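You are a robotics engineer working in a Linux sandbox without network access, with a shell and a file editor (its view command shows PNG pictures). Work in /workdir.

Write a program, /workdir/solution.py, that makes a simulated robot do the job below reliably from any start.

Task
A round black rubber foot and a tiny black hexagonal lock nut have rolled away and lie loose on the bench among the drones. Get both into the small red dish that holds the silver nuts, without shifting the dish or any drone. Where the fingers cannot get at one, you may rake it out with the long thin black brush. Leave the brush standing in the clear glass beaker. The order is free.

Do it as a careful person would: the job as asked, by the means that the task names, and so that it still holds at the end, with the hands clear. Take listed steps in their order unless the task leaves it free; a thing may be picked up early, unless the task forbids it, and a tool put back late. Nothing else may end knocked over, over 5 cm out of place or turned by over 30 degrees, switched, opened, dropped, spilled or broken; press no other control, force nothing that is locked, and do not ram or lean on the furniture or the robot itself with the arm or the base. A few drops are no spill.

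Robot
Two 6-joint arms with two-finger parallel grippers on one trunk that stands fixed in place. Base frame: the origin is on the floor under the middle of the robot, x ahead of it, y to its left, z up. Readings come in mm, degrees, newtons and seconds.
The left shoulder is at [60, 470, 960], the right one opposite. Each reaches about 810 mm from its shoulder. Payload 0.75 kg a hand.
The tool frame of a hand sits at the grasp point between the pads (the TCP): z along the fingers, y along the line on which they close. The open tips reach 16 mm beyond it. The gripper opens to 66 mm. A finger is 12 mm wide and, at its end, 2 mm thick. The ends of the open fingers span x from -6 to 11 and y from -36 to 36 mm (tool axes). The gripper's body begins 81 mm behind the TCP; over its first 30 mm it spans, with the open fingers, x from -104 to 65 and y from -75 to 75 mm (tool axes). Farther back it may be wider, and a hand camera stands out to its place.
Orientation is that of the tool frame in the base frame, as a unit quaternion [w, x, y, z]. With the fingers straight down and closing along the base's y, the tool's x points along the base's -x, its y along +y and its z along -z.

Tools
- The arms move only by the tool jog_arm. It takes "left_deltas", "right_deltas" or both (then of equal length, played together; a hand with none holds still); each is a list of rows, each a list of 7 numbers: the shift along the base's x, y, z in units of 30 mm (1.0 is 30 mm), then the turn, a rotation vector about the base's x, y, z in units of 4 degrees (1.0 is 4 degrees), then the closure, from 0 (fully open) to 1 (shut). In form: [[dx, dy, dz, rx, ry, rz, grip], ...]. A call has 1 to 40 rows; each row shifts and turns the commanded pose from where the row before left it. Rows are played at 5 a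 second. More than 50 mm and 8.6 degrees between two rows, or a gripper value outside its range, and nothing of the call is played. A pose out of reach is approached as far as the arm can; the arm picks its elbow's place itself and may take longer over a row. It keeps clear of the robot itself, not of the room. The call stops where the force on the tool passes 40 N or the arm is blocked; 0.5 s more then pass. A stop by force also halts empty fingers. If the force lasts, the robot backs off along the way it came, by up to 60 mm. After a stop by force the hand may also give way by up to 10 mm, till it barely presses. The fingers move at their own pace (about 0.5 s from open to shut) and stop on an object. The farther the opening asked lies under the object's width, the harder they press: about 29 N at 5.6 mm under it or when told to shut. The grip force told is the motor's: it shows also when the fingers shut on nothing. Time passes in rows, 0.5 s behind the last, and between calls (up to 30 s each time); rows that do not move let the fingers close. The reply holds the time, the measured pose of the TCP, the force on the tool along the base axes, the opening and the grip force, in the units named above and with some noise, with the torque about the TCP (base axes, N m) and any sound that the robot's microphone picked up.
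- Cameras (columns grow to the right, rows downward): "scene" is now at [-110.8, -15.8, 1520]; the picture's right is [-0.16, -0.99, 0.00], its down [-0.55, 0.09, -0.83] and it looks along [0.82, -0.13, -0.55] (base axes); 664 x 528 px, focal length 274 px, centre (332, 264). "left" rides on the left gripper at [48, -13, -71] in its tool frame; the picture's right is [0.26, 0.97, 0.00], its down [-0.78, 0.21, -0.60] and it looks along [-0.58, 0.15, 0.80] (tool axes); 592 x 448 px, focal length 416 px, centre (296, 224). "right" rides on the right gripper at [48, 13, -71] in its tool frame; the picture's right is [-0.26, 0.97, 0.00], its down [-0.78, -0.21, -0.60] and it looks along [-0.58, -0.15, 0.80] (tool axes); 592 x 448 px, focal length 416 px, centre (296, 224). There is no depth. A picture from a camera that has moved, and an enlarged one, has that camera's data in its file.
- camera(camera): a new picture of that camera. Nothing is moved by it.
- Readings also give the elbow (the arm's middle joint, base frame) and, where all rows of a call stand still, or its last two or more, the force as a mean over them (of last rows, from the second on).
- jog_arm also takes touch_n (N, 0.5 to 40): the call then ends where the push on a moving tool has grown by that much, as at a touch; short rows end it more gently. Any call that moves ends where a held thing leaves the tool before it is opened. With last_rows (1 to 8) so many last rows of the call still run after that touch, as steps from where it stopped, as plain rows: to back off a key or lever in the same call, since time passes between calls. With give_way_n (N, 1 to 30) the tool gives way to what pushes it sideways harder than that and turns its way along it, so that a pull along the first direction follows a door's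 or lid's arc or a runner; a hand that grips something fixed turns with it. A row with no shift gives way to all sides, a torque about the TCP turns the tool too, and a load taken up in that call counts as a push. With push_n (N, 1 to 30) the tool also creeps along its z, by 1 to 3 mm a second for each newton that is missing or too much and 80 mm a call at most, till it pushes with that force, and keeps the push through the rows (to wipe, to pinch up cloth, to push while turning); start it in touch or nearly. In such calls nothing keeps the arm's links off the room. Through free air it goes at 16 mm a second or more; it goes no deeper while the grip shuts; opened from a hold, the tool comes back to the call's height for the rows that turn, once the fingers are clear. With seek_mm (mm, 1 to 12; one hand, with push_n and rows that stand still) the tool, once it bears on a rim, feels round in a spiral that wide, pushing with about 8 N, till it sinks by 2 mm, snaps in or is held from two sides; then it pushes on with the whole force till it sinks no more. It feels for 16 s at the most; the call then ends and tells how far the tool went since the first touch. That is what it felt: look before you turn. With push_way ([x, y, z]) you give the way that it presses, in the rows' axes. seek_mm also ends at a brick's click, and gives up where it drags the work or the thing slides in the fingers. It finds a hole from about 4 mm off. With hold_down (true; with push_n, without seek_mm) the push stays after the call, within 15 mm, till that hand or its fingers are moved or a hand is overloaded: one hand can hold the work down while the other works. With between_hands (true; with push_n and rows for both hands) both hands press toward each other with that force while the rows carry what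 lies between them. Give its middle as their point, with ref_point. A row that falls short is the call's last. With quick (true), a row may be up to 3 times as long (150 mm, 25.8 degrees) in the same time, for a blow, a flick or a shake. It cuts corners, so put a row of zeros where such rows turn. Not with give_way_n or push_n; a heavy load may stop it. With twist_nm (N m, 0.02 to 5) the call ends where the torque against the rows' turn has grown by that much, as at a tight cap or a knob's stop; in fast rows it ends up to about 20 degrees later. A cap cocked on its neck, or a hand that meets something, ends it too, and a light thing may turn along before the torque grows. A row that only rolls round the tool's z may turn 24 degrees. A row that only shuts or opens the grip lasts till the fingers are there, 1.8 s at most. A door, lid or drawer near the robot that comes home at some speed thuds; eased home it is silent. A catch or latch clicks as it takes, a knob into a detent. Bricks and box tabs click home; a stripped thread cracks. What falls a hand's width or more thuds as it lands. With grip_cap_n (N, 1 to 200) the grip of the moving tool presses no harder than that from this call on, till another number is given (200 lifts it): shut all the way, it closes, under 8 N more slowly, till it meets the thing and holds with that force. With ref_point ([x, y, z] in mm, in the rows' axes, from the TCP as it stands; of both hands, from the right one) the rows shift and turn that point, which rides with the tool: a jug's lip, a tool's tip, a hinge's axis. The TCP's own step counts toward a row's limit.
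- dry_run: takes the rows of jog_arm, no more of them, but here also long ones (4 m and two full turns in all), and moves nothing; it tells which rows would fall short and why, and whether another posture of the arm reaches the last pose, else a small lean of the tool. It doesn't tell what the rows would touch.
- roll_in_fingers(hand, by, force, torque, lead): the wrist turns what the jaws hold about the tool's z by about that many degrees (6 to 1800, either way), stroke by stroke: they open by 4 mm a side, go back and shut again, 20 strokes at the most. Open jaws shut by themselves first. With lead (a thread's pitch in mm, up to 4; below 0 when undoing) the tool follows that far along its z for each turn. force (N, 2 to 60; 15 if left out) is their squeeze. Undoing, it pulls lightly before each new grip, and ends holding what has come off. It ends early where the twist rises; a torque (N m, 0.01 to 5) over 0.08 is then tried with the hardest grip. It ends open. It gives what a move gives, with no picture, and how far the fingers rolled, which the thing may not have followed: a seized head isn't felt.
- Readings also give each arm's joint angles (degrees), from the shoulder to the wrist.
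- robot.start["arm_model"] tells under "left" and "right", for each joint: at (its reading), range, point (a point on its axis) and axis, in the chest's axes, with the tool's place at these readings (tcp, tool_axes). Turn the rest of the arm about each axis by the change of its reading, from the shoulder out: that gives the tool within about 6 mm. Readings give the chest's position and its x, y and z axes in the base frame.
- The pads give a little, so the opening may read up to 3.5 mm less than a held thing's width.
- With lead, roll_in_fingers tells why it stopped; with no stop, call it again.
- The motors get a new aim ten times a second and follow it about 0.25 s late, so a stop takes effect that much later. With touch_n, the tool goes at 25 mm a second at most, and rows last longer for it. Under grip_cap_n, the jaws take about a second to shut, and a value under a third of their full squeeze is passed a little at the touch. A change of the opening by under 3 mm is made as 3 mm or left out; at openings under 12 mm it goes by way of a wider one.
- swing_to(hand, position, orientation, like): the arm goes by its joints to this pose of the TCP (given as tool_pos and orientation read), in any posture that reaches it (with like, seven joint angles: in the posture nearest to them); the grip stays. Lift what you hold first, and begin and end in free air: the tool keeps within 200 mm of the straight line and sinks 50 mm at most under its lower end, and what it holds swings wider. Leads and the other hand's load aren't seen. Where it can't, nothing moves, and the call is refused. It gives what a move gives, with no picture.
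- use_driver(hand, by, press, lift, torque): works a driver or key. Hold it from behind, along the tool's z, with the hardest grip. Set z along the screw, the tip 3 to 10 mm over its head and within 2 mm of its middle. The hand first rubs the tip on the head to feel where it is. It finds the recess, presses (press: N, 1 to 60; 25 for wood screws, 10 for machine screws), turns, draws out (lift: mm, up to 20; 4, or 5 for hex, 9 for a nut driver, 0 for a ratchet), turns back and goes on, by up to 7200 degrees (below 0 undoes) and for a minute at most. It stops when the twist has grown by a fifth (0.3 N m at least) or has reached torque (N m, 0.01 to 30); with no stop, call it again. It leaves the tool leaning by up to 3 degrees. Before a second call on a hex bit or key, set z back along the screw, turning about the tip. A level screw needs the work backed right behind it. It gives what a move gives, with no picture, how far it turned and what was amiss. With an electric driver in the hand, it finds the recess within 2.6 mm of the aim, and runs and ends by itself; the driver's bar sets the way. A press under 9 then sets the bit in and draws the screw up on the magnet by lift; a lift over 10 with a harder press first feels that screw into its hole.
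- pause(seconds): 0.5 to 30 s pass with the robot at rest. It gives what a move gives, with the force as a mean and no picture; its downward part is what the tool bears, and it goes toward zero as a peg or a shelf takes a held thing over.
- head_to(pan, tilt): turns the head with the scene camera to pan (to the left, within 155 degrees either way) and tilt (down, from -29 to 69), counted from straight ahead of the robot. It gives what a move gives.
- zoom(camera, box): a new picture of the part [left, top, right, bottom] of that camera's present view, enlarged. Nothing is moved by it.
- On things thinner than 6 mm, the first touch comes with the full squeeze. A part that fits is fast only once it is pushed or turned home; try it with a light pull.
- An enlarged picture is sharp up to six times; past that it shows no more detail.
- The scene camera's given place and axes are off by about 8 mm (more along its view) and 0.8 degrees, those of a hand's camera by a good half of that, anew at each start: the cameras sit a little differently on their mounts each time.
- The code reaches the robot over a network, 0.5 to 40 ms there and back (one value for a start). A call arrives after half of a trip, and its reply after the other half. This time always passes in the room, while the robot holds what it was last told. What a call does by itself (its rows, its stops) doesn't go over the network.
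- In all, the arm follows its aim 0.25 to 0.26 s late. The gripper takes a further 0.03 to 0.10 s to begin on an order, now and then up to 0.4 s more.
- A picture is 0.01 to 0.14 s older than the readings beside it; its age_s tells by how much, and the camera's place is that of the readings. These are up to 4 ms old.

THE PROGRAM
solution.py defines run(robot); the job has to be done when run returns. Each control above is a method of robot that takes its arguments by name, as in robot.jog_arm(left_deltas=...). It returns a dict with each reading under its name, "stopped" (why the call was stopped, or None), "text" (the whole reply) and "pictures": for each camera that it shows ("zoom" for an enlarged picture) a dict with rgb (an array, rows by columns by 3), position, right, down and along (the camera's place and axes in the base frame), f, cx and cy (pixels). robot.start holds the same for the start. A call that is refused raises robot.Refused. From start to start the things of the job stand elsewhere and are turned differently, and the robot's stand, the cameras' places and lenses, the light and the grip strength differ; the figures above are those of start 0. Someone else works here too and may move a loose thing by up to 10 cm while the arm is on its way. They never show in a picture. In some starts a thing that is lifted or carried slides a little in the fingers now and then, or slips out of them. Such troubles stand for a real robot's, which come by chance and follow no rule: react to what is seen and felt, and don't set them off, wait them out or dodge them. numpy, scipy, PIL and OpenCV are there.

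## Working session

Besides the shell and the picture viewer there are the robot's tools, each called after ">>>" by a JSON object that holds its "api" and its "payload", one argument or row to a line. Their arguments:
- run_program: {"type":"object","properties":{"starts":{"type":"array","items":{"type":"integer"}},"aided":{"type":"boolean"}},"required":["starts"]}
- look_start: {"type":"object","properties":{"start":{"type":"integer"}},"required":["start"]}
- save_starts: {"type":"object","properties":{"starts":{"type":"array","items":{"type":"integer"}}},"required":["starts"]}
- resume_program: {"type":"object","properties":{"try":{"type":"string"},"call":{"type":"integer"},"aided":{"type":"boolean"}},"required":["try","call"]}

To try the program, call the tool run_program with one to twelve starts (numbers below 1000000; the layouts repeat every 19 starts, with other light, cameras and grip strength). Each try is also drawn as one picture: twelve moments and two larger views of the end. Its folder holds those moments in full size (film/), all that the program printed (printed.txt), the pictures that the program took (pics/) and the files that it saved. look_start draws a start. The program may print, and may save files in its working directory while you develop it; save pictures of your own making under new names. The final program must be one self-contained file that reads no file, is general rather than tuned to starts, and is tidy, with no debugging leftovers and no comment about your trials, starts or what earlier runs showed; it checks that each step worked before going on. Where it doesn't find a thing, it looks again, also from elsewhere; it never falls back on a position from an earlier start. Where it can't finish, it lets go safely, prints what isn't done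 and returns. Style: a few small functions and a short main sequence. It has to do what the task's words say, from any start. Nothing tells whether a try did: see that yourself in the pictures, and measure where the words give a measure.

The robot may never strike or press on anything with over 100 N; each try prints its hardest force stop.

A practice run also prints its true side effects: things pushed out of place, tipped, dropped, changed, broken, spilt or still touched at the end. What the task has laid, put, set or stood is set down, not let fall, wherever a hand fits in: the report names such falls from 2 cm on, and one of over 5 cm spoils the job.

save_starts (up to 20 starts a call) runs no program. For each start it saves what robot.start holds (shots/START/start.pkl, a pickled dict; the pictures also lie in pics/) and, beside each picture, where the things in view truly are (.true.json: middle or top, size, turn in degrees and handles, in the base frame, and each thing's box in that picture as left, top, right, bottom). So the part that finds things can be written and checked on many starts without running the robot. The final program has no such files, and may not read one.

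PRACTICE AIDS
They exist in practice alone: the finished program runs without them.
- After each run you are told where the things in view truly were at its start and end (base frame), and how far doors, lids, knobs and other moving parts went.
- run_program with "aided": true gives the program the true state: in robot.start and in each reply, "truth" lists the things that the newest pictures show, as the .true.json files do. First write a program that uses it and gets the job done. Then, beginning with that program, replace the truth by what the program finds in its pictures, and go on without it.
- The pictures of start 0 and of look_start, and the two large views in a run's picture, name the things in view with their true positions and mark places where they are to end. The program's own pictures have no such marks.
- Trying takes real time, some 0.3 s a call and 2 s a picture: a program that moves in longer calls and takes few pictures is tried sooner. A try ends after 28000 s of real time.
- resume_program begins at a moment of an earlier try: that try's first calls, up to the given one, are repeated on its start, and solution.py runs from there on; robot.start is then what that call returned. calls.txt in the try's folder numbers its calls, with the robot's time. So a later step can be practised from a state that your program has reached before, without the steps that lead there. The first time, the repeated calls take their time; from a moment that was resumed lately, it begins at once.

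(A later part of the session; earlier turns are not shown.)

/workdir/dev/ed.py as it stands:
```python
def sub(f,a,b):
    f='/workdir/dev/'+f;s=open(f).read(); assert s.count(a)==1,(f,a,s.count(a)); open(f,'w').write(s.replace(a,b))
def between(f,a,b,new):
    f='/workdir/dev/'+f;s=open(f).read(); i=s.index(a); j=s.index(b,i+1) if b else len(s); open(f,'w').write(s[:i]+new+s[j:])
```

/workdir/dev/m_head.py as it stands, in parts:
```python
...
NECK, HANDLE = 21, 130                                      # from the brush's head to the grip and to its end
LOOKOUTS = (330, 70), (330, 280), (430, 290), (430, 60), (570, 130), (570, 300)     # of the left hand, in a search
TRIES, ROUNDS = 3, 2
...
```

```bash
cd /workdir; cat dev/m_arm.py
```

```text
# ---------------------------------------------------------------- moving


class Arm:
    """One arm, steered joint by joint so that sag and friction can be allowed for."""

    def __init__(self, robot, side):
        self.robot, self.side = robot, side
        model = robot.start["arm_model"][side]
        shoulder, elbow, wrist = np.array(model["point"])[[1, 3, 5]]
        self.shoulder = shoulder + robot.start["chest position"]
        links = np.diff([shoulder, elbow, wrist, model["tcp"]], axis=0)
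        self.upper, self.fore, self.hand = np.linalg.norm(links, axis=1)
        self.crook = model["at"][3] - np.degrees(np.arccos(links[0] @ links[1] / self.upper / self.fore))
        self.sag, self.way, self.grip = SAG, np.zeros(6), 0.0
        self.read(robot.start)
        self.aim = self.pos, self.rot

    def fk(self, q):
        fore = turn("ZY", [q[0], q[1] + q[2]])
        rot = fore @ turn("ZYZ", q[3:])
        elbow = self.shoulder + self.upper * turn("ZY", [q[0], q[1] + self.crook])[:, 2]
        return elbow + self.fore * fore[:, 2] + self.hand * rot[:, 2], rot

    def ik(self, pos, rot):
        x, y, z = pos - self.hand * rot[:, 2] - self.shoulder
        cos = (x * x + y * y + z * z - self.upper ** 2 - self.fore ** 2) / (2 * self.upper * self.fore)
        bend = np.arccos(np.clip(cos, -1, 1))
        rise = np.arctan2(self.fore * np.sin(bend), self.upper + self.fore * np.cos(bend))
        q = np.degrees([np.arctan2(y, x), np.arctan2(np.hypot(x, y), z) - rise, bend]) + [0, -self.crook, self.crook]
        wrist = Rotation.from_matrix(turn("ZY", [q[0], q[1] + q[2]]).T @ rot)
        return np.r_[q, wrist.as_euler("ZYZ", degrees=True)]

    def margin(self, pos, rot):
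        """Degrees left to the nearest joint limit at this pose."""
        q = self.ik(pos, rot)
        return min((q - JOINT_LOW).min(), (JOINT_HIGH - q).min())

    def strain(self, pos, rot):
        """A cost for stretching the arm, whose friction then reads as a force near the one that stops it."""
        return max(0, 58 - self.ik(pos, rot)[2]) / 2

    def within_reach(self, pos, rot):
        """pos, drawn in toward the shoulder as far as the arm needs."""
        for part in np.linspace(0, 0.5, 51):
            nearer = pos + (self.shoulder - pos) * [part, part, 0]
            if self.ik(nearer, rot)[2] >= JOINT_LOW[2]:
                break
        return nearer

    def read(self, reply):
        self.pos = np.array(reply[self.side + "_tool_pos"])
        self.rot = Rotation.from_quat(reply[self.side + "_orientation"], scalar_first=True).as_matrix()
        self.opening, self.upthrust = reply[self.side + "_opening"], reply[self.side + "_wrist_force"][2]
        self.q, self.parked = self.ik(self.pos, self.rot), False

    def play(self, rows, **options):
        for first in range(0, len(rows), 40):
            reply = self.robot.jog_arm(**{self.side + "_deltas": rows[first:first + 40]}, **options)
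            self.read(reply)
            if reply["stopped"]:
                self.aim = self.pos, self.rot
                raise Trouble(reply["stopped"])

    def follow(self, path, free=True):
        """Play a list of joint postures, each aimed ahead by what the joints will trail."""
        before, rows = self.q, []
        for q in path:
            self.way = np.where(abs(q - before) > 0.06, np.sign(q - before), self.way)
            pos, rot = self.fk(q + self.sag + FRICTION * self.way)
            spin = Rotation.from_matrix(rot @ self.aim[1].T).as_rotvec(degrees=True)
            step = np.r_[(pos - self.aim[0]) / 30, spin / 4]
            parts = int(max(np.linalg.norm(step[:3]) / 1.6, np.linalg.norm(step[3:]) / 2.1)) + 1
            rows += [[*(step / parts).tolist(), self.grip]] * parts
            self.aim, before = (pos, rot), q
        self.play(rows + [[0] * 6 + [self.grip]])
        if free:
            self.sag = self.sag + 0.4 * np.clip(path[-1] - self.q, -1, 1)

    def travel(self, pos, rot):
        """Go through free air, all joints in step."""
        goal = self.ik(pos, rot)
        count = int(max(abs(goal - self.q).max() / 6, np.linalg.norm(pos - self.pos) / 30)) + 2
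        self.follow(np.linspace(self.q, goal, count + 1)[1:])

    def line(self, pos, rot, step=15, free=True):
        """Go in a straight line; free is false where the tool may touch something."""
        if self.ik(pos, rot)[2] < 20:
            raise Trouble(f"the {self.side} arm cannot reach there")
        spin = Rotation.from_matrix(rot @ self.rot.T).as_rotvec()
        count = int(max(np.linalg.norm(pos - self.pos) / step, np.degrees(np.linalg.norm(spin)) / 5)) + 1
        path = [self.ik(self.pos + (pos - self.pos) * part, Rotation.from_rotvec(spin * part).as_matrix() @ self.rot)
                for part in np.arange(1, count + 1) / count]
        self.follow(path, free)

    def nudge(self, up):
        self.aim = self.aim[0] + up * UP, self.aim[1]
        self.play([[0, 0, float(up) / 30, 0, 0, 0, self.grip], [0] * 6 + [self.grip]])

    def lower_to(self, pos, rot):
        """Settle over pos and come straight down, so that the joints' friction holds no surprise at the end."""
        for _ in range(4):
            self.line(pos + 12 * UP, rot, 10)
            if np.linalg.norm((pos - self.pos)[:2]) < 1.5:
                break
        self.line(pos + 5 * UP, rot, 3, free=False)
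        for _ in range(2):
            if self.pos[2] > pos[2] + 0.5:
                self.nudge(max(pos[2] - self.pos[2], -6))

    def touch_down(self):
        """Sink in short steps till something holds the tool up, then ease off."""
        for height in self.pos[2] - np.arange(2, 37, 2):
            self.nudge(-2)
            if self.pos[2] > height + (2.5 if self.upthrust > 8 else 6):     # friction alone can stall it briefly
                return self.nudge(self.pos[2] - height)
        raise Trouble("nothing was felt below the tool")

    def open_to(self, width, **options):
        self.grip = 1 - float(width) / FULL_OPEN
        self.play([[0] * 6 + [self.grip]] * 2, **options)

    def park(self):
        """Lift the hand out of the head camera's view; the closing swing sets the motors' aim to a known pose."""
        pos, rot = self.shoulder + [200, -0.08 * self.shoulder[1], 270], tool_rot(0, 15)
        self.travel(pos, rot)
        quat = Rotation.from_matrix(rot).as_quat(scalar_first=True)
        self.read(self.robot.swing_to(hand=self.side, position=pos.tolist(), orientation=quat.tolist()))
        self.aim, self.sag, self.parked = (pos, rot), SAG, True


class Hand(Arm):
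    """An arm with its camera and what it holds."""

    def __init__(self, robot, side):
        super().__init__(robot, side)
        told = (robot.start["pictures"][side]["position"] - self.pos) @ self.rot
        self.mounts = told + np.array([grid([0, 0], 18, 18, z, 0.5) for z in range(-15, 16, 3)]) @ turn("y", 30)
        self.evidence = np.zeros(self.mounts.shape[:3])
        self.load = None

    def look(self):
        """A picture, its camera moved to where the fingertips in all pictures so far show that it truly sits."""
        view = View(self.robot.camera(camera=self.side)["pictures"][self.side])
        if self.load is None:
            tips = finger_edges(self.opening) @ self.rot.T
            self.evidence += [edge_scores(view, tips, view.eye - layer @ self.rot.T) for layer in self.mounts]
        view.eye = self.pos + self.rot @ self.mounts.reshape(-1, 3)[self.evidence.argmax()]
        return view

    def look_past_fingers(self):
        """A picture with the open fingers left out."""
        view, corners = self.look(), finger_edges(self.opening)[1].reshape(2, -1, 3)[:, [0, 14, 27]]
        (left, right), (width, height) = view.project(self.pos + corners @ self.rot.T), view.size
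        free = np.vstack([[0, 0], [0, left[0, 1] + 30], left, [left[2, 0], height],
                          [right[2, 0] + 60, height], right[::-1], [width, right[0, 1] - 10], [width, 0]])
        return view.keep(view.filled(free))

    def look_down_at(self, place):
        rot = tool_rot(bearing(place - self.shoulder), 0)
        self.travel(self.within_reach(place + rot @ [75, 0, -260], rot), rot)
        return self.look_past_fingers()

    def tip_height(self):
        return self.pos[2] + (finger_points(self.opening) @ self.rot[2]).min()

    def holds(self, thing):
        return 0.55 * thing.width < self.opening < 1.15 * thing.width + 3

    def grasp(self, thing):
        if thing is not BRUSH:
            self.open_to(0, grip_cap_n=6)                   # gently at first, so that it settles between the pads
        self.open_to(0, grip_cap_n=thing.squeeze)
        if self.opening > thing.width + 2:                  # a light squeeze stalls where the tips rub the bench
            self.open_to(0, grip_cap_n=200)
        if not self.holds(thing):
            raise Trouble(f"the fingers missed the {thing.name}")

    def check_hold(self):
        if not self.holds(self.load.thing):
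            raise Trouble(f"the {self.load.thing.name} slipped")

    def let_go(self, wider):
        self.load = None
        self.open_to(min(self.opening + wider, FULL_OPEN))

    def put_back(self):
        """Set what is held down where it was taken."""
        thing, pos, rot, _ = self.load
        self.line(np.r_[self.pos[:2], max(self.pos[2], pos[2] + thing.lift)], self.rot)
        self.travel(pos + thing.lift * UP, rot)
        self.line(pos + 10 * UP, rot)
        self.touch_down()

    def withdraw(self):
        """Put back whatever is still held and park with open fingers. Tells whether the hand got there."""
        for _ in range(TRIES):
            try:
                if self.load and self.holds(self.load.thing):
                    self.put_back()
                if self.grip == 1:
                    self.let_go(12)
                if not self.parked:
                    above = np.r_[self.pos[:2] - 30 * self.rot[:2, 2], max(self.pos[2], RIM + 70)]
                    self.line(self.within_reach(above, self.rot), self.rot, 25)
                    self.grip = 0.0
                    self.park()
                return True
            except (Trouble, self.robot.Refused) as trouble:
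                print("Trouble:", trouble)
        self.let_go(12)
        return False
```

```bash
cd /workdir; cat dev/m_job.py; cat dev/build.sh dev/brief.sh dev/spy.py
```

```text
# ---------------------------------------------------------------- planning


class Bench:
    """What the cameras have shown of the bench."""

    def __init__(self, robot):
        self.robot, self.misses = robot, []
        self.lifted, self.released, self.placed = set(), set(), set()
        robot.head_to(pan=0, tilt=47)
        self.survey()

    def survey(self):
        """Look anew with the head camera; both hands are parked."""
        self.whole, self.view = head_view(self.robot)
        self.beaker, self.dish, self.contents, self.sights = None, None, [], {thing: [] for thing in THINGS}
        self.add("scene", self.whole, self.view)

    def add(self, camera, whole, view):
        """Take from this view what is not yet known; whole is the camera's picture that the view shows a part of."""
        for thing in THINGS:
            self.sights[thing] += [sight for sight in find(view, thing) if not self.missed(sight)]
        gone = {thing for thing in self.lifted if thing in self.released or not self.sights[thing]}
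        if (beaker := find_beaker(view, [500, 150], 230, 400)) is not None:
            if brush_stands(view, beaker):
                self.placed |= gone & {BRUSH}
            if self.beaker is None:
                self.beaker = beaker
        if (dish := find_dish(view)) and dish.seen > 240:
            contents = dish_contents(close_up(self.robot, camera, whole, dish.middle, 150), dish)
            self.placed |= gone & {thing for thing, _ in contents}
            if self.dish is None:
                self.dish, self.contents = dish._replace(middle=view.slid(dish.middle, BENCH)), contents

    def missed(self, sight):
        """Whether the same sight from the same viewpoint has led to nothing before."""
        return any(np.linalg.norm(sight.place - miss.place) < 8 and np.linalg.norm(sight.view.eye - miss.view.eye) < 30
                   for miss in self.misses)

    def shows(self, thing):
        """Whether the thing is at its goal, or both it and its goal are in sight."""
        goal = self.beaker if thing is BRUSH else self.dish
        return thing in self.placed or bool(self.sights[thing]) and goal is not None

    def search(self, hands, thing):
        """Look from above with the hands' cameras till the thing and its goal are known."""
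        for hand in hands:
            places = [np.array([x, y * np.sign(hand.shoulder[1]), BENCH]) for x, y in LOOKOUTS]
            for place in ([self.dish.middle] if self.dish else []) + places:
                view = hand.look_down_at(place)
                self.add(hand.side, view, view)
                if self.shows(thing):
                    return hand.park()
            hand.park()
        self.misses = []
        raise Trouble(f"the {thing.name} or its goal is nowhere in sight")

    def obstacles(self, view, place):
        """Points on the beaker and on what else stands round this place."""
        points = [clutter(view, place)]
        if self.beaker is not None:
            top = 80 if BRUSH in self.placed else 1
            points += [circle(BEAKER_RADIUS + 3) + self.beaker + up * UP for up in range(-90, top, 6)]
        return KDTree(np.vstack(points))


def grasp_pose(thing, place, rot):
    """Where the TCP belongs so that the ends of the pads lie on the thing."""
    ahead = {NUT: tilt_of(rot) ** 2 / 125 + 0.5, FOOT: 0, BRUSH: NECK}[thing]       # tilted pads bear on their heels
    pos = place - rot @ [2.5, 0, 12 if thing is FOOT else 14] + ahead * turn("z", heading_of(rot))[:, 0]
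    return np.r_[pos[:2], place[2] + thing.hover - (finger_points(thing.opening) @ rot[2]).min()]


def first_look(thing, place, rot):
    """A pose on the way in to a grasp, looking down steeply, where the fingers are still higher than the beaker."""
    rot = rot @ turn("y", 15 if thing is BRUSH else 0)
    pos, way = grasp_pose(thing, place, rot), rot @ BACK
    return pos + way * max(130, (RIM + 45 - pos[2]) / way[2]), rot


def upright(rot, heading):
    """The turn of a hand that took the lying brush at rot, once the brush's end points down."""
    return turn("ZY", [heading + 180, 90]) @ turn("z", -heading_of(rot)) @ rot


def crowding(obstacles, pos, rot, opening):
    """A cost for the room that the hand lacks on its way in to this pose; the last millimetres count threefold."""
    points = hand_points(opening) @ rot.T + pos
    way = [points + back * rot @ BACK for back in (0, 15, 30, 45, 70, 100)]
    room = min(obstacles.query(way, distance_upper_bound=20)[0].min(), 20)
    return 20 - room + 2 * max(0, 6 - room)


def cheapest(plans, complaint):
    """Of plans that each begin with their cost, the best one."""
    if not plans:
        raise Missing(complaint)
    return min(plans, key=lambda plan: plan[0])[1:]


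def plan_lump(hands, bench, thing, sight):
    """The hand and turn that take the nut or the foot steeply and with room, and from which the dish is reached."""
    place, obstacles, plans = sight.place, bench.obstacles(sight.view, sight.place), []
    for hand, tilt in product(hands, range(0, 46, 5)):
        outward = bearing(bench.dish.middle - hand.shoulder)
        poses = [(bench.dish.middle + 30 * UP, tool_rot(outward, tilt + more)) for more in range(0, thing.roll + 1, 5)]
        strains = [hand.strain(*pose) for pose in poses if hand.margin(*pose) > 5]
        for swing in range(-90, 91, 10) if strains else []:
            rot = tool_rot(bearing(place - hand.shoulder) + swing, tilt)
            pos = grasp_pose(thing, place, rot)
            if min(hand.margin(pos, rot), hand.margin(*first_look(thing, place, rot))) > 4:
                cost = crowding(obstacles, pos, rot, thing.opening) + abs(swing) / 20 + tilt / 3
                plans.append((cost + hand.strain(pos, rot) + min(strains) / 2, hand, rot))
    return cheapest(plans, f"no hand reaches both the {thing.name} and the dish")


def free_spots(bench, thing):
    """The roomiest spots in the dish's frame, and the room there; the nut leaves the best one to the foot."""
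    spots = grid([0, 0], 26, 20, 0).reshape(-1, 3)
    room = (DISH_CORE + 8.5 - abs(spots))[:, :2].min(axis=1)
    for other, spot in bench.contents:
        room = np.minimum(room, np.linalg.norm(spots - spot, axis=1) - other.width / 2)
    if thing is NUT and FOOT not in bench.placed:
        room = np.minimum(room, np.linalg.norm(spots - spots[room.argmax()], axis=1) - FOOT.width / 2 - 1)
    best = np.argsort(-room)[:1 if thing is FOOT else 150]
    return spots[best], room[best] - thing.width / 2


def plan_spot(hand, bench, shift):
    """The spot in the dish's frame and the turn of the hand that keep clear of what lies in and around the dish."""
    (thing, _, picked, base), dish, plans = hand.load, bench.dish, []
    spots, room = free_spots(bench, thing)
    inside = KDTree(np.vstack([dish_wall()] + [circle(other.width / 2 - 1, 18) + spot + up * UP for other, spot
                                               in bench.contents for up in range(4, other.height + 3, 3)]))
    around = bench.obstacles(bench.view, dish.middle)
    for more, swing in product(range(0, thing.roll + 21, 5), range(-60, 61, 5)):
        rot = tool_rot(bearing(dish.middle - hand.shoulder) + swing, tilt_of(picked) + more)
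        fingers = (finger_points(hand.opening + 6) - base) @ rot.T @ dish.rot
        clear = inside.query(spots[:, None] + 2 * UP + fingers, distance_upper_bound=9)[0].min(axis=1)
        score = np.minimum(clear, 8) + 2 * np.minimum(room, 6)
        pos = dish.middle + dish.rot @ spots[score.argmax()] - rot @ base
        if hand.margin(pos + shift + 30 * UP, rot) > 3:
            cost = crowding(around, pos, rot, hand.opening) / 2 + abs(swing) / 30 + more * thing.width / 60
            plans.append((cost + hand.strain(pos + shift, rot) - score.max(), spots[score.argmax()], rot))
    return cheapest(plans, "the dish is out of reach")


def plan_brush(hands, bench, sight):
    """The hand and turn that take the brush next to its head, and the heading at which it goes into the beaker."""
    place, obstacles, plans = sight.place, bench.obstacles(sight.view, sight.place), []
    for hand, tilt, lean in product(hands, (20, 25, 30, 35), (0, -8, 8, -16, 16)):
        rot = turn("ZXY", [sight.heading, lean, 180 - tilt])
        pos = grasp_pose(BRUSH, place, rot)
        poses = first_look(BRUSH, place, rot), (pos, rot), (pos + BRUSH.lift * UP, rot)
        if min(hand.margin(*pose) for pose in poses) < 3:
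            continue
        cost = crowding(obstacles, pos, rot, BRUSH.opening) + hand.strain(pos, rot)
        cost += abs(tilt - 30) / 5 + abs(lean) / 3
        for swing in range(-80, 81, 10):
            inward = bearing(bench.beaker - hand.shoulder) + swing
            low, high = ((bench.beaker + up * UP, upright(rot, inward)) for up in (10, 130))
            if min(hand.margin(*low), hand.margin(*high)) > 5:
                hides = max(0, 50 - abs(inward - bearing(bench.beaker - bench.view.eye)))
                plans.append((cost + hand.strain(*high) + abs(swing) / 20 + hides / 5, hand, rot, inward))
    return cheapest(plans, "no hand reaches both the brush and the beaker")


# ---------------------------------------------------------------- the steps


def sight_near(view, thing, place, within):
    """The likeliest sight of the thing near this place in a picture of the hand's camera, or None."""
    return next((sight for sight in find(view, thing, slack=45) if np.linalg.norm(sight.place - place) < within), None)


def locate(view, thing, place):
    """The thing's place in the first picture that the hand's camera takes of it."""
    if sight := sight_near(view, thing, place, 60):
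        return sight.place
    if thing is not BRUSH:                                  # a shadow may join it to a neighbour
        place, score = match_lump(view, thing, place, 35)
        if score > 0.74 and wire_at(view, lump_hull(view, thing, place), place) < 0.4:
            return place
    raise Missing(f"the {thing.name} is not where it was seen")


def track(view, thing, place, rot):
    """The thing's place from close by, and the hand's turn, which is set along the brush."""
    sight = sight_near(view, thing, place, 30)
    if thing is not BRUSH:                                  # its edges also show where it merges with a shadow
        start = view.slid(sight.place, place[2]) if sight else place
        place, score = match_lump(view, thing, start, 4 + 0.6 * thing.width, penalty=0)
        if score > 0.45:
            return place, rot
    elif sight:
        return sight.place, turn("z", sight.heading - heading_of(rot)) @ rot
    raise Trouble(f"the {thing.name} is no longer before the fingers")


def close_in(hand, thing, place, rot):
    """Come down round the thing by sight till the fingers feel the bench. Gives its place and the hand's turn."""
    pos, steep = first_look(thing, place, rot)
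    hand.travel(np.r_[pos[:2], max(pos[2], RIM + 100)], steep)
    hand.line(pos, steep, 25)
    view = hand.look_past_fingers()
    place, rot = track(view, thing, locate(view, thing, place), rot)
    hand.grip = 1 - thing.opening / FULL_OPEN
    hand.line(grasp_pose(thing, place, rot) + 45 * rot @ BACK, rot)
    view = hand.look_past_fingers()
    place, rot = track(view, thing, place, rot)
    hand.lower_to(grasp_pose(thing, place, rot) + (8 - thing.hover) * UP, rot)
    hand.touch_down()
    if abs(hand.tip_height() - BENCH) > 16:
        raise Trouble("the fingers met something other than the bench")
    return view.slid(place, hand.tip_height()), rot


def centre(hand, thing, place, rot):
    """Set the open fingers evenly round the thing, just off the bench. Gives its place."""
    for moves in range(TRIES + 1):
        if thing is not BRUSH:
            place, _ = track(hand.look(), thing, place, rot)
        pos = grasp_pose(thing, place, rot)
        if moves == TRIES or moves and np.linalg.norm(pos - hand.pos) < 1 + thing.width / 10:
            return place
        hand.line(hand.pos + 8 * UP, rot, 4, free=False)
        hand.lower_to(pos, rot)


def pick(hand, thing, place, rot):
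    """Grip the thing and lift it. Gives how far from the given place the arm found it."""
    found, rot = close_in(hand, thing, place, rot)
    found = centre(hand, thing, found, rot)
    hand.grasp(thing)
    hand.load = Load(thing, hand.pos, hand.rot, (found - hand.pos) @ hand.rot * [1, 0, 1])
    hand.line(hand.pos + thing.lift * UP, rot)
    hand.check_hold()
    return found - place


def sight_dish(hand, pos, rot, middle, yaw, within):
    """The dish's middle as the hand's camera shows it from pos or, failing that, from beside pos."""
    for aside in 0, 25, -25:
        hand.line(pos + aside * rot[:, 1], rot, 20)
        hand.check_hold()
        dish = fit_dish(hand.look(), middle, yaw)
        if dish.seen > 100 and np.linalg.norm(dish.middle - middle) < within:
            held = hand.pos + hand.rot @ hand.load.base
            return held + (dish.middle - held) @ dish.rot @ turn("z", -yaw)     # a turned dish means a turned hand
    raise Trouble("the dish is not where it was seen")


def put_in_dish(hand, bench, shift):
    """Carry the held thing to a free spot, aim by the dish's outline and set it down."""
    spot, rot = plan_spot(hand, bench, shift)
    middle, yaw = bench.dish.middle + shift, bearing(bench.dish.rot[:, 0])
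    rise = max(5, SPARE.height + 5 - hand.load.thing.hover)     # a fingertip on a silver nut would drag the dish
    offset = turn("z", yaw) @ spot + rise * UP - rot @ hand.load.base
    for height, within in (75, 55), (42, 15):
        back = 30 * rot[:, 0] + (height - 30 * rot[2, 0]) / rot[2, 2] * rot[:, 2]
        middle = sight_dish(hand, middle + offset + back, rot, middle, yaw, within)
    hand.line(middle + offset + 36 * UP, rot, 12)
    hand.check_hold()
    hand.lower_to(middle + offset, rot)
    hand.let_go(5 + hand.load.thing.width / 8)
    hand.line(hand.pos + 40 * UP, rot, 8)


def aim_brush(hand, bench, tip, rot, shift):
    """Steer the brush's end (tip, in the tool frame) by the head camera. Gives the rim's middle as the arm reckons."""
    beaker, offset = bench.beaker, 25 * UP + clear_sight(bench.view, bench.beaker + 25 * UP)
    hand.travel(beaker + offset + shift + 10 * UP - rot @ tip, rot)
    for _ in range(TRIES + 1):
        hand.line(beaker + offset + shift - rot @ tip, rot)
        hand.check_hold()
        end, view = hand.pos + hand.rot @ tip, close_up(hand.robot, "scene", bench.whole, beaker, 190)
        beaker, seen = find_beaker(view, beaker, 120, 120), brush_end(view, bench.view, end - shift)
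        if beaker is None or seen is None:
            break
        shift = end - seen
        if np.linalg.norm((beaker + offset - seen)[:2]) < 8:
            return beaker + shift
    raise Trouble("the brush cannot be aimed at the beaker")


def put_in_beaker(hand, bench, inward, shift):
    """Turn the brush upright, lower it to the beaker's floor and lean it toward the rim before letting go."""
    _, _, picked, base = hand.load
    tip = base + (HANDLE * turn("z", heading_of(picked))[:, 0] + 6 * UP) @ picked * [1, 0, 1]
    rot = upright(picked, inward)
    mouth = aim_brush(hand, bench, tip, rot, shift)
    for up in 25, BENCH + 17 - RIM:
        hand.line(mouth + up * UP - rot @ tip, rot, 10)
    hand.touch_down()
    rot = turn("ZYZ", [inward, 12, -inward]) @ rot
    hand.line(hand.pos + hand.rot @ tip - rot @ tip, rot, 4, free=False)
    hand.let_go(16)
    hand.line(hand.pos - 60 * rot[:, 2], rot, 10)


def bring(hands, bench, thing):
    """One go at bringing the thing to its goal."""
    if not bench.shows(thing):
        bench.search(hands if thing is BRUSH else hands[::-1], thing)
    if thing in bench.placed:
        return
    sight = bench.sights[thing][0]
    try:
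        if thing is BRUSH:
            hand, rot, inward = plan_brush(hands, bench, sight)
        else:
            hand, rot = plan_lump(hands, bench, thing, sight)
        shift = pick(hand, thing, sight.place, rot)
        bench.lifted.add(thing)
        if thing is BRUSH:
            put_in_beaker(hand, bench, inward, shift)
        else:
            put_in_dish(hand, bench, shift)
        bench.released.add(thing)
    except Missing:
        bench.misses.append(sight)
        raise


def run(robot):
    hands = [Hand(robot, side) for side in ("left", "right")]
    for hand in hands:
        hand.park()
    bench = Bench(robot)
    for _, thing, _ in product(range(ROUNDS), THINGS, range(TRIES)):
        if thing in bench.placed:
            continue
        try:
            bring(hands, bench, thing)
        except (Trouble, robot.Refused) as trouble:
            print("Trouble:", trouble)
        if not all([hand.withdraw() for hand in hands]):
            break
        bench.survey()
    undone = [thing.name for thing in THINGS if thing not in bench.placed]
    print("Not done: " + ", ".join(undone) if undone else "All done.")
cd /workdir; cat dev/m_head.py dev/m_see.py dev/m_arm.py dev/m_job.py ${1:+dev/$1.py} dev/spy.py > solution.py; python -m py_compile solution.py
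# usage: brief.sh N pattern  (last N runs)
cd /workdir
for d in $(ls -d runs/* | tail -$1); do echo "== $d"; grep -E "${2:-Trouble|lifted|] left|released|done|Error|spy}" $d/dev.txt | cut -c1-${3:-170}; done

# ---------------- development only ----------------
import pickle as _pickle, time as _time, traceback as _tb
class Spy:
    def __init__(s, robot):
        s._r = robot; s.start = robot.start; s.Refused = robot.Refused; s.log = [('start', {}, robot.start)]; s.truth = {}; s._t(robot.start); s.last=robot.start
    def _t(s, r):
        for t in r.get('truth') or []:
            s.truth[t['name']] = t
    def __getattr__(s, name):
        f = getattr(s._r, name)
        def call(**kw):
            r = f(**kw); s._t(r); s.log.append((name, kw, r))
            if 'clock' in r: s.last=r
            return r
        return call
    def dump(s): _pickle.dump(s.log, open('log.pkl', 'wb'))
def dbg(*a): print('[%d %.0f]'%(len(_spy.log)-1,_spy.last['clock']),*[str(x).replace('array','').replace('np.float64','') for x in a])
def _truth(name, found):
    t=_spy.truth.get({'brush':'flux brush'}.get(name,name))
    return t and ('true',t['centre'],t['tilt'],(found-t['centre']))
def _in_dish(name):
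    t,d=_spy.truth.get(name),_spy.truth.get('nut dish')
    if t and d:
        p=(np.array(t['centre'])-d['centre'])@turn('z',d['yaw']); return 'err',min((p*s-_S['spot'] for s in (1,-1)),key=lambda e:np.linalg.norm(e[:2]))[:2],'z',t['foot_top_z'][0],'tilt',t['tilt'],'dish',d['centre'][:2]
def _end():
    t,b=_spy.truth.get('flux brush'),_spy.truth.get('lab beaker')
    return t and b and ('brush-beaker',np.array(t['centre'])-b['centre'],t['foot_top_z'],'tilt',t['tilt'],'beaker',b['centre'],b['tilt'])
_S={}
def _after(owner,name):
    def deco(note):
        f=owner[name] if isinstance(owner,dict) else getattr(owner,name)
        def g(*a,**k):
            r=f(*a,**k)
            try: note(r,*a,**k)
            except Exception: print('spy',_tb.format_exc())
            return r
        if isinstance(owner,dict): owner[name]=g
        else: setattr(owner,name,g)
    return deco
_G=globals()
def _hr(hand,rot,place): return hand.side,'tilt',round(tilt_of(rot)),'swing',round((heading_of(rot)-bearing(place-hand.shoulder)+180)%360-180),'elbow',round(hand.ik(place+10*UP,rot)[2])
@_after(Bench,'add')
def _(r,b,cam,*a): dbg('bench',cam,'beaker',b.beaker,'dish',b.dish and (b.dish.middle[:2],round(b.dish.seen)),'sights',[[s.place[:2].round().tolist() for s in v] for v in b.sights.values()],'placed',[t.name[0] for t in b.placed])
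@_after(_G,'dish_contents')
def _(r,*a): dbg('contents',*[t.name[0]+'(%d,%d)'%tuple(s[:2]) for t,s in r])
@_after(_G,'cheapest')
def _(r,plans,c): _S['cost']=round(min(p[0] for p in plans),1)
@_after(_G,'plan_lump')
def _(r,hands,b,t,s): dbg('plan',t.name,_S['cost'],*_hr(*r,s.place))
@_after(_G,'plan_brush')
def _(r,hands,b,s): dbg('plan brush',_S['cost'],*_hr(*r[:2],s.place),'inward',round(r[2]))
@_after(_G,'plan_spot')
def _(r,h,b,s): _S['spot']=r[0];dbg('spot',r[0],_S['cost'],*_hr(h,r[1],b.dish.middle))
@_after(_G,'match_lump')
def _(r,*a,**k): _S['score']=round(100*r[1])
@_after(_G,'track')
def _(r,v,t,p,rot): dbg('track',r[0]-p,_S['score'] if t is not BRUSH else round(heading_of(r[1])-heading_of(rot),1))
@_after(_G,'locate')
def _(r,v,t,p): dbg('locate',t.name,r-p,_truth(t.name,r))
@_after(Hand,'look')
def _(r,h):
    if h.load is None: dbg('mount',h.mounts.reshape(-1,3)[h.evidence.argmax()])
@_after(Arm,'touch_down')
def _(r,h): dbg('touch',round(h.tip_height(),1),_spy.last[h.side+'_wrist_force'],_end() if h.load and h.load.thing is BRUSH else '')
@_after(_G,'centre')
def _(r,h,t,p,rot): dbg('centred',round(r[2],1),(grasp_pose(t,r,rot)-h.pos)@turn('z',heading_of(rot)))
@_after(_G,'pick')
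def _(r,h,t,*a): dbg('lifted',t.name,h.opening,'base',h.load.base,'shift',r)
@_after(_G,'fit_dish')
def _(r,v,m,yaw):
    if _S.get('held'): dbg('dish',r.middle-m,'twist',Rotation.from_matrix(r.rot@turn('z',-yaw)).as_rotvec(degrees=True),'seen',round(r.seen),_truth('nut dish',r.middle))
_sd=sight_dish
def sight_dish(*a):
    _S['held']=1
    try: return _sd(*a)
    finally: _S['held']=0
_lg=Hand.let_go
def _let_go(h,w):
    t=h.load and h.load.thing
    if t: dbg('letting go',t.name,h.opening,_end() if t is BRUSH else 'spot' in _S and _in_dish(t.name));_S['thing']=t
    _lg(h,w)
Hand.let_go=_let_go
@_after(_G,'put_in_dish')
def _(r,*a): dbg('left',_S['thing'].name,_in_dish(_S['thing'].name))
@_after(_G,'brush_end')
def _(r,v,b,e): dbg('end',r,'expected',e,_end())
@_after(_G,'put_in_beaker')
def _(r,*a): dbg('released',_end())
_run = run
def run(robot):
    np.set_printoptions(suppress=True, precision=1, linewidth=200)
    global _spy
    _spy = spy = Spy(robot)
    import sys
    out=sys.stdout; sys.stdout=open('dev.txt','w')
    try: _run(spy)
    except Exception: print(_tb.format_exc())
    finally:
        spy.dump(); sys.stdout.close(); sys.stdout=out
```

```bash
cd /workdir/dev; python - <<'E'
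from ed import *
sub('m_head.py','LOOKOUTS = (330, 70), (330, 280), (430, 290), (430, 60), (570, 130), (570, 300)     # of the left hand, in a search',
 'LOOKOUTS = ((330, 60), (330, 180), (330, 300), (440, 300),  # where the left hand looks in a search\n            (440, 180), (440, 60), (570, 130), (570, 300))')
E
cd ..; sh dev/build.sh; awk 'length>120' dev/m_[hsaj]*.py; grep -n LOOKOUTS -A1 dev/m_head.py
```

```text
31:LOOKOUTS = ((330, 60), (330, 180), (330, 300), (440, 300),  # where the left hand looks in a search
32-            (440, 180), (440, 60), (570, 130), (570, 300))
```

>>> {"api": "run_program", "payload": {
  "starts": [70,73,79,80,81,82,83,84,85,86,87,88],
  "aided": true
}}

```text
start 70: the program ran to its end; ended at 421 s after 336 calls; force stops 0; side effects: none; picture: runs/036_start70/film.png
truly, at the start (base frame, mm): rubber foot middle [326.0, -104.0, 911.0], turned 49.0 degrees; nut dish middle [460.0, 38.0, 911.0], turned -8.0 degrees; flux brush middle [347.0, 152.0, 906.0], turned -90.0 degrees; lab beaker middle [512.0, 404.0, 947.0], turned -37.0 degrees; cargo drone tracking ball middle [362.0, -509.0, 1109.0], turned 178.0 degrees; cargo drone tracking ball middle [361.0, -493.0, 1076.0], turned 178.0 degrees; screw-on propeller middle [323.0, -425.0, 1000.0], turned -90.0 degrees; cargo drone motor middle [329.0, -436.0, 987.0], turned to -0.0 degrees (shut 0.0, open 360.0); propeller nut middle [362.0, -418.0, 938.0], turned -90.0 degrees; cargo drone middle [439.0, -578.0, 1000.0], turned 178.0 degrees; long-range drone motor middle [362.0, -418.0, 920.0], turned to 0.0 degrees (shut 0.0, open 360.0); screw-on propeller middle [535.0, -432.0, 1000.0], turned -90.0 degrees; screw-on propeller middle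 [310.0, -720.0, 1000.0], turned -90.0 degrees; cargo drone motor middle [541.0, -443.0, 987.0], turned to -0.0 degrees (shut 0.0, open 360.0); cargo drone tracking ball middle [567.0, -536.0, 1000.0], turned 178.0 degrees; propeller nut middle [552.0, -436.0, 938.0], turned -90.0 degrees
truly, at the end (base frame, mm): rubber foot middle [366.0, -193.0, 911.0], turned 80.0 degrees; nut dish middle [460.0, 38.0, 911.0], turned -8.0 degrees; lock nut middle [476.0, 46.0, 906.0], turned 54.0 degrees; flux brush middle [524.0, 382.0, 971.0], turned 124.0 degrees; lab beaker middle [512.0, 404.0, 947.0], turned -37.0 degrees; cargo drone tracking ball middle [362.0, -509.0, 1109.0], turned 178.0 degrees; cargo drone tracking ball middle [361.0, -493.0, 1076.0], turned 178.0 degrees; screw-on propeller middle [323.0, -425.0, 1000.0], turned -90.0 degrees; cargo drone motor middle [329.0, -436.0, 987.0], turned to -0.0 degrees (shut 0.0, open 360.0); propeller nut middle [362.0, -418.0, 938.0], turned -90.0 degrees; long-range drone motor middle [362.0, -418.0, 920.0], turned to 0.0 degrees (shut 0.0, open 360.0); cargo drone middle [439.0, -578.0, 1000.0], turned 178.0 degrees; screw-on propeller middle [535.0, -432.0, 1000.0], turned -90.0 degrees; screw-on propeller middle [310.0, -720.0, 1000.0], turned -90.0 degrees; cargo drone motor middle [541.0, -443.0, 987.0], turned to -0.0 degrees (shut 0.0, open 360.0); cargo drone tracking ball middle [567.0, -536.0, 1000.0], turned 178.0 degrees
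truly, parts that move: cargo drone motor turns from 0 (shut) to 360 (open) degrees: -0 at the start, -0 to -0 on the way, -0 at the end; long-range drone motor turns from 0 (shut) to 360 (open) degrees: 0 at the start, -0.2 to 0 on the way, 0 at the end; cargo drone motor turns from 0 (shut) to 360 (open) degrees: -0 at the start, -0 to -0 on the way, -0 at the end; long-range drone motor turns from 0 (shut) to 360 (open) degrees: 0 at the start, -0.2 to 0 on the way, -0.2 at the end; cargo drone motor turns from 0 (shut) to 360 (open) degrees: -0 at the start, -0 to -0 on the way, -0 at the end; long-range drone motor turns from 0 (shut) to 360 (open) degrees: 0 at the start, 0 to 0 on the way, 0 at the end; long-range drone motor turns from 0 (shut) to 360 (open) degrees: 0 at the start, 0 to 0 on the way, 0 at the end; training drone motor turns from 0 (shut) to 360 (open) degrees: -0 at the start, -0 to -0 on the way, -0 at the end

start 73: the program ran to its end; ended at 181 s after 142 calls; force stops 0; side effects: none; picture: runs/036_start73/film.png
truly, at the start (base frame, mm): rubber foot middle [404.0, 45.0, 911.0], turned 117.0 degrees; nut dish middle [480.0, -20.0, 911.0], turned -90.0 degrees; flux brush middle [347.0, 152.0, 906.0], turned -90.0 degrees; lab beaker middle [419.0, 135.0, 947.0], turned 99.0 degrees; cargo drone tracking ball middle [362.0, -509.0, 1109.0], turned 178.0 degrees; cargo drone tracking ball middle [361.0, -493.0, 1076.0], turned 178.0 degrees; screw-on propeller middle [323.0, -425.0, 1000.0], turned -90.0 degrees; cargo drone motor middle [329.0, -436.0, 987.0], turned to -0.0 degrees (shut 0.0, open 360.0); propeller nut middle [362.0, -418.0, 938.0], turned -90.0 degrees; cargo drone middle [439.0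, -578.0, 1000.0], turned 178.0 degrees; long-range drone motor middle [362.0, -418.0, 920.0], turned to 0.0 degrees (shut 0.0, open 360.0); screw-on propeller middle [310.0, -720.0, 1000.0], turned -90.0 degrees; screw-on propeller middle [535.0, -432.0, 1000.0], turned -90.0 degrees; cargo drone motor middle [320.0, -713.0, 987.0], turned to -0.0 degrees (shut 0.0, open 360.0); cargo drone motor middle [541.0, -443.0, 987.0], turned to -0.0 degrees (shut 0.0, open 360.0); cargo drone tracking ball middle [567.0, -536.0, 1000.0], turned 178.0 degrees
truly, at the end (base frame, mm): rubber foot middle [477.0, -11.0, 913.0], turned 93.0 degrees; nut dish middle [480.0, -20.0, 911.0], turned -90.0 degrees; lock nut middle [498.0, -30.0, 906.0], turned -17.0 degrees; flux brush middle [418.0, 111.0, 972.0], turned 107.0 degrees; lab beaker middle [420.0, 136.0, 947.0], turned 98.0 degrees; cargo drone tracking ball middle [362.0, -509.0, 1109.0], turned 178.0 degrees; cargo drone tracking ball middle [361.0, -493.0, 1076.0], turned 178.0 degrees; screw-on propeller middle [323.0, -425.0, 1000.0], turned -90.0 degrees; cargo drone motor middle [329.0, -436.0, 987.0], turned to -0.0 degrees (shut 0.0, open 360.0); propeller nut middle [362.0, -418.0, 938.0], turned -90.0 degrees; long-range drone motor middle [362.0, -418.0, 920.0], turned to 0.0 degrees (shut 0.0, open 360.0); cargo drone middle [439.0, -578.0, 1000.0], turned 178.0 degrees; screw-on propeller middle [535.0, -432.0, 1000.0], turned -90.0 degrees; screw-on propeller middle [310.0, -720.0, 1000.0], turned -90.0 degrees; cargo drone motor middle [541.0, -443.0, 987.0], turned to -0.0 degrees (shut 0.0, open 360.0); cargo drone motor middle [320.0, -713.0, 987.0], turned to -0.0 degrees (shut 0.0, open 360.0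)
truly, parts that move: cargo drone motor turns from 0 (shut) to 360 (open) degrees: -0 at the start, -0 to -0 on the way, -0 at the end; long-range drone motor turns from 0 (shut) to 360 (open) degrees: 0 at the start, 0 to 0 on the way, 0 at the end; cargo drone motor turns from 0 (shut) to 360 (open) degrees: -0 at the start, -0 to -0 on the way, -0 at the end; cargo drone motor turns from 0 (shut) to 360 (open) degrees: -0 at the start, -0 to -0 on the way, -0 at the end; long-range drone motor turns from 0 (shut) to 360 (open) degrees: 0 at the start, 0 to 0 on the way, 0 at the end; long-range drone motor turns from 0 (shut) to 360 (open) degrees: 0 at the start, 0 to 0 on the way, 0 at the end; long-range drone motor turns from 0 (shut) to 360 (open) degrees: 0 at the start, 0 to 0 on the way, 0 at the end; cargo drone motor turns from 0 (shut) to 360 (open) degrees: -0 at the start, -0 to -0 on the way, -0 at the end

start 79: the program ran to its end; ended at 201 s after 158 calls; force stops 0; side effects: none; picture: runs/036_start79/film.png
truly, at the start (base frame, mm): rubber foot middle [320.0, 4.0, 911.0], turned 52.0 degrees; nut dish middle [449.0, 69.0, 911.0], turned -46.0 degrees; flux brush middle [347.0, 152.0, 906.0], turned -90.0 degrees; lab beaker middle [434.0, 396.0, 947.0], turned -10.0 degrees; cargo drone tracking ball middle [362.0, -509.0, 1109.0], turned 178.0 degrees; cargo drone tracking ball middle [361.0, -493.0, 1076.0], turned 178.0 degrees; screw-on propeller middle [323.0, -425.0, 1000.0], turned -90.0 degrees; cargo drone motor middle [329.0, -436.0, 987.0], turned to -0.0 degrees (shut 0.0, open 360.0); propeller nut middle [362.0, -418.0, 938.0], turned -90.0 degrees; cargo drone middle [439.0, -578.0, 1000.0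], turned 178.0 degrees; long-range drone motor middle [362.0, -418.0, 920.0], turned to 0.0 degrees (shut 0.0, open 360.0); screw-on propeller middle [535.0, -432.0, 1000.0], turned -90.0 degrees; screw-on propeller middle [310.0, -720.0, 1000.0], turned -90.0 degrees; cargo drone motor middle [541.0, -443.0, 987.0], turned to -0.0 degrees (shut 0.0, open 360.0); cargo drone motor middle [320.0, -713.0, 987.0], turned to -0.0 degrees (shut 0.0, open 360.0); cargo drone tracking ball middle [567.0, -536.0, 1000.0], turned 178.0 degrees
truly, at the end (base frame, mm): rubber foot middle [445.0, 77.0, 913.0], turned 45.0 degrees; nut dish middle [449.0, 69.0, 911.0], turned -46.0 degrees; flux brush middle [451.0, 378.0, 971.0], turned 126.0 degrees; lab beaker middle [434.0, 396.0, 947.0], turned -10.0 degrees; cargo drone tracking ball middle [362.0, -509.0, 1109.0], turned 178.0 degrees; cargo drone tracking ball middle [361.0, -493.0, 1076.0], turned 178.0 degrees; screw-on propeller middle [323.0, -425.0, 1000.0], turned -90.0 degrees; cargo drone motor middle [329.0, -436.0, 987.0], turned to -0.0 degrees (shut 0.0, open 360.0); long-range drone motor middle [362.0, -418.0, 920.0], turned to 0.0 degrees (shut 0.0, open 360.0); cargo drone middle [439.0, -578.0, 1000.0], turned 178.0 degrees; screw-on propeller middle [535.0, -432.0, 1000.0], turned -90.0 degrees; screw-on propeller middle [310.0, -720.0, 1000.0], turned -90.0 degrees; cargo drone motor middle [541.0, -443.0, 987.0], turned to -0.0 degrees (shut 0.0, open 360.0); cargo drone motor middle [320.0, -713.0, 987.0], turned to -0.0 degrees (shut 0.0, open 360.0); cargo drone tracking ball middle [567.0, -536.0, 1000.0], turned 178.0 degrees; long-range drone middle [485.0, -305.0, 945.0], turned -94.0 degrees
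truly, parts that move: cargo drone motor turns from 0 (shut) to 360 (open) degrees: -0 at the start, -0 to -0 on the way, -0 at the end; long-range drone motor turns from 0 (shut) to 360 (open) degrees: 0 at the start, 0 to 0 on the way, 0 at the end; cargo drone motor turns from 0 (shut) to 360 (open) degrees: -0 at the start, -0 to -0 on the way, -0 at the end; cargo drone motor turns from 0 (shut) to 360 (open) degrees: -0 at the start, -0 to -0 on the way, -0 at the end; long-range drone motor turns from 0 (shut) to 360 (open) degrees: 0 at the start, 0 to 0 on the way, 0 at the end; long-range drone motor turns from 0 (shut) to 360 (open) degrees: 0 at the start, 0 to 0 on the way, 0 at the end; long-range drone motor turns from 0 (shut) to 360 (open) degrees: 0 at the start, 0 to 0 on the way, 0 at the end; long-range drone motor turns from 0 (shut) to 360 (open) degrees: 0 at the start, 0 to 0 on the way, 0 at the end

start 80: the program ran to its end; ended at 179 s after 147 calls; force stops 0; side effects: none; picture: runs/036_start80/film.png
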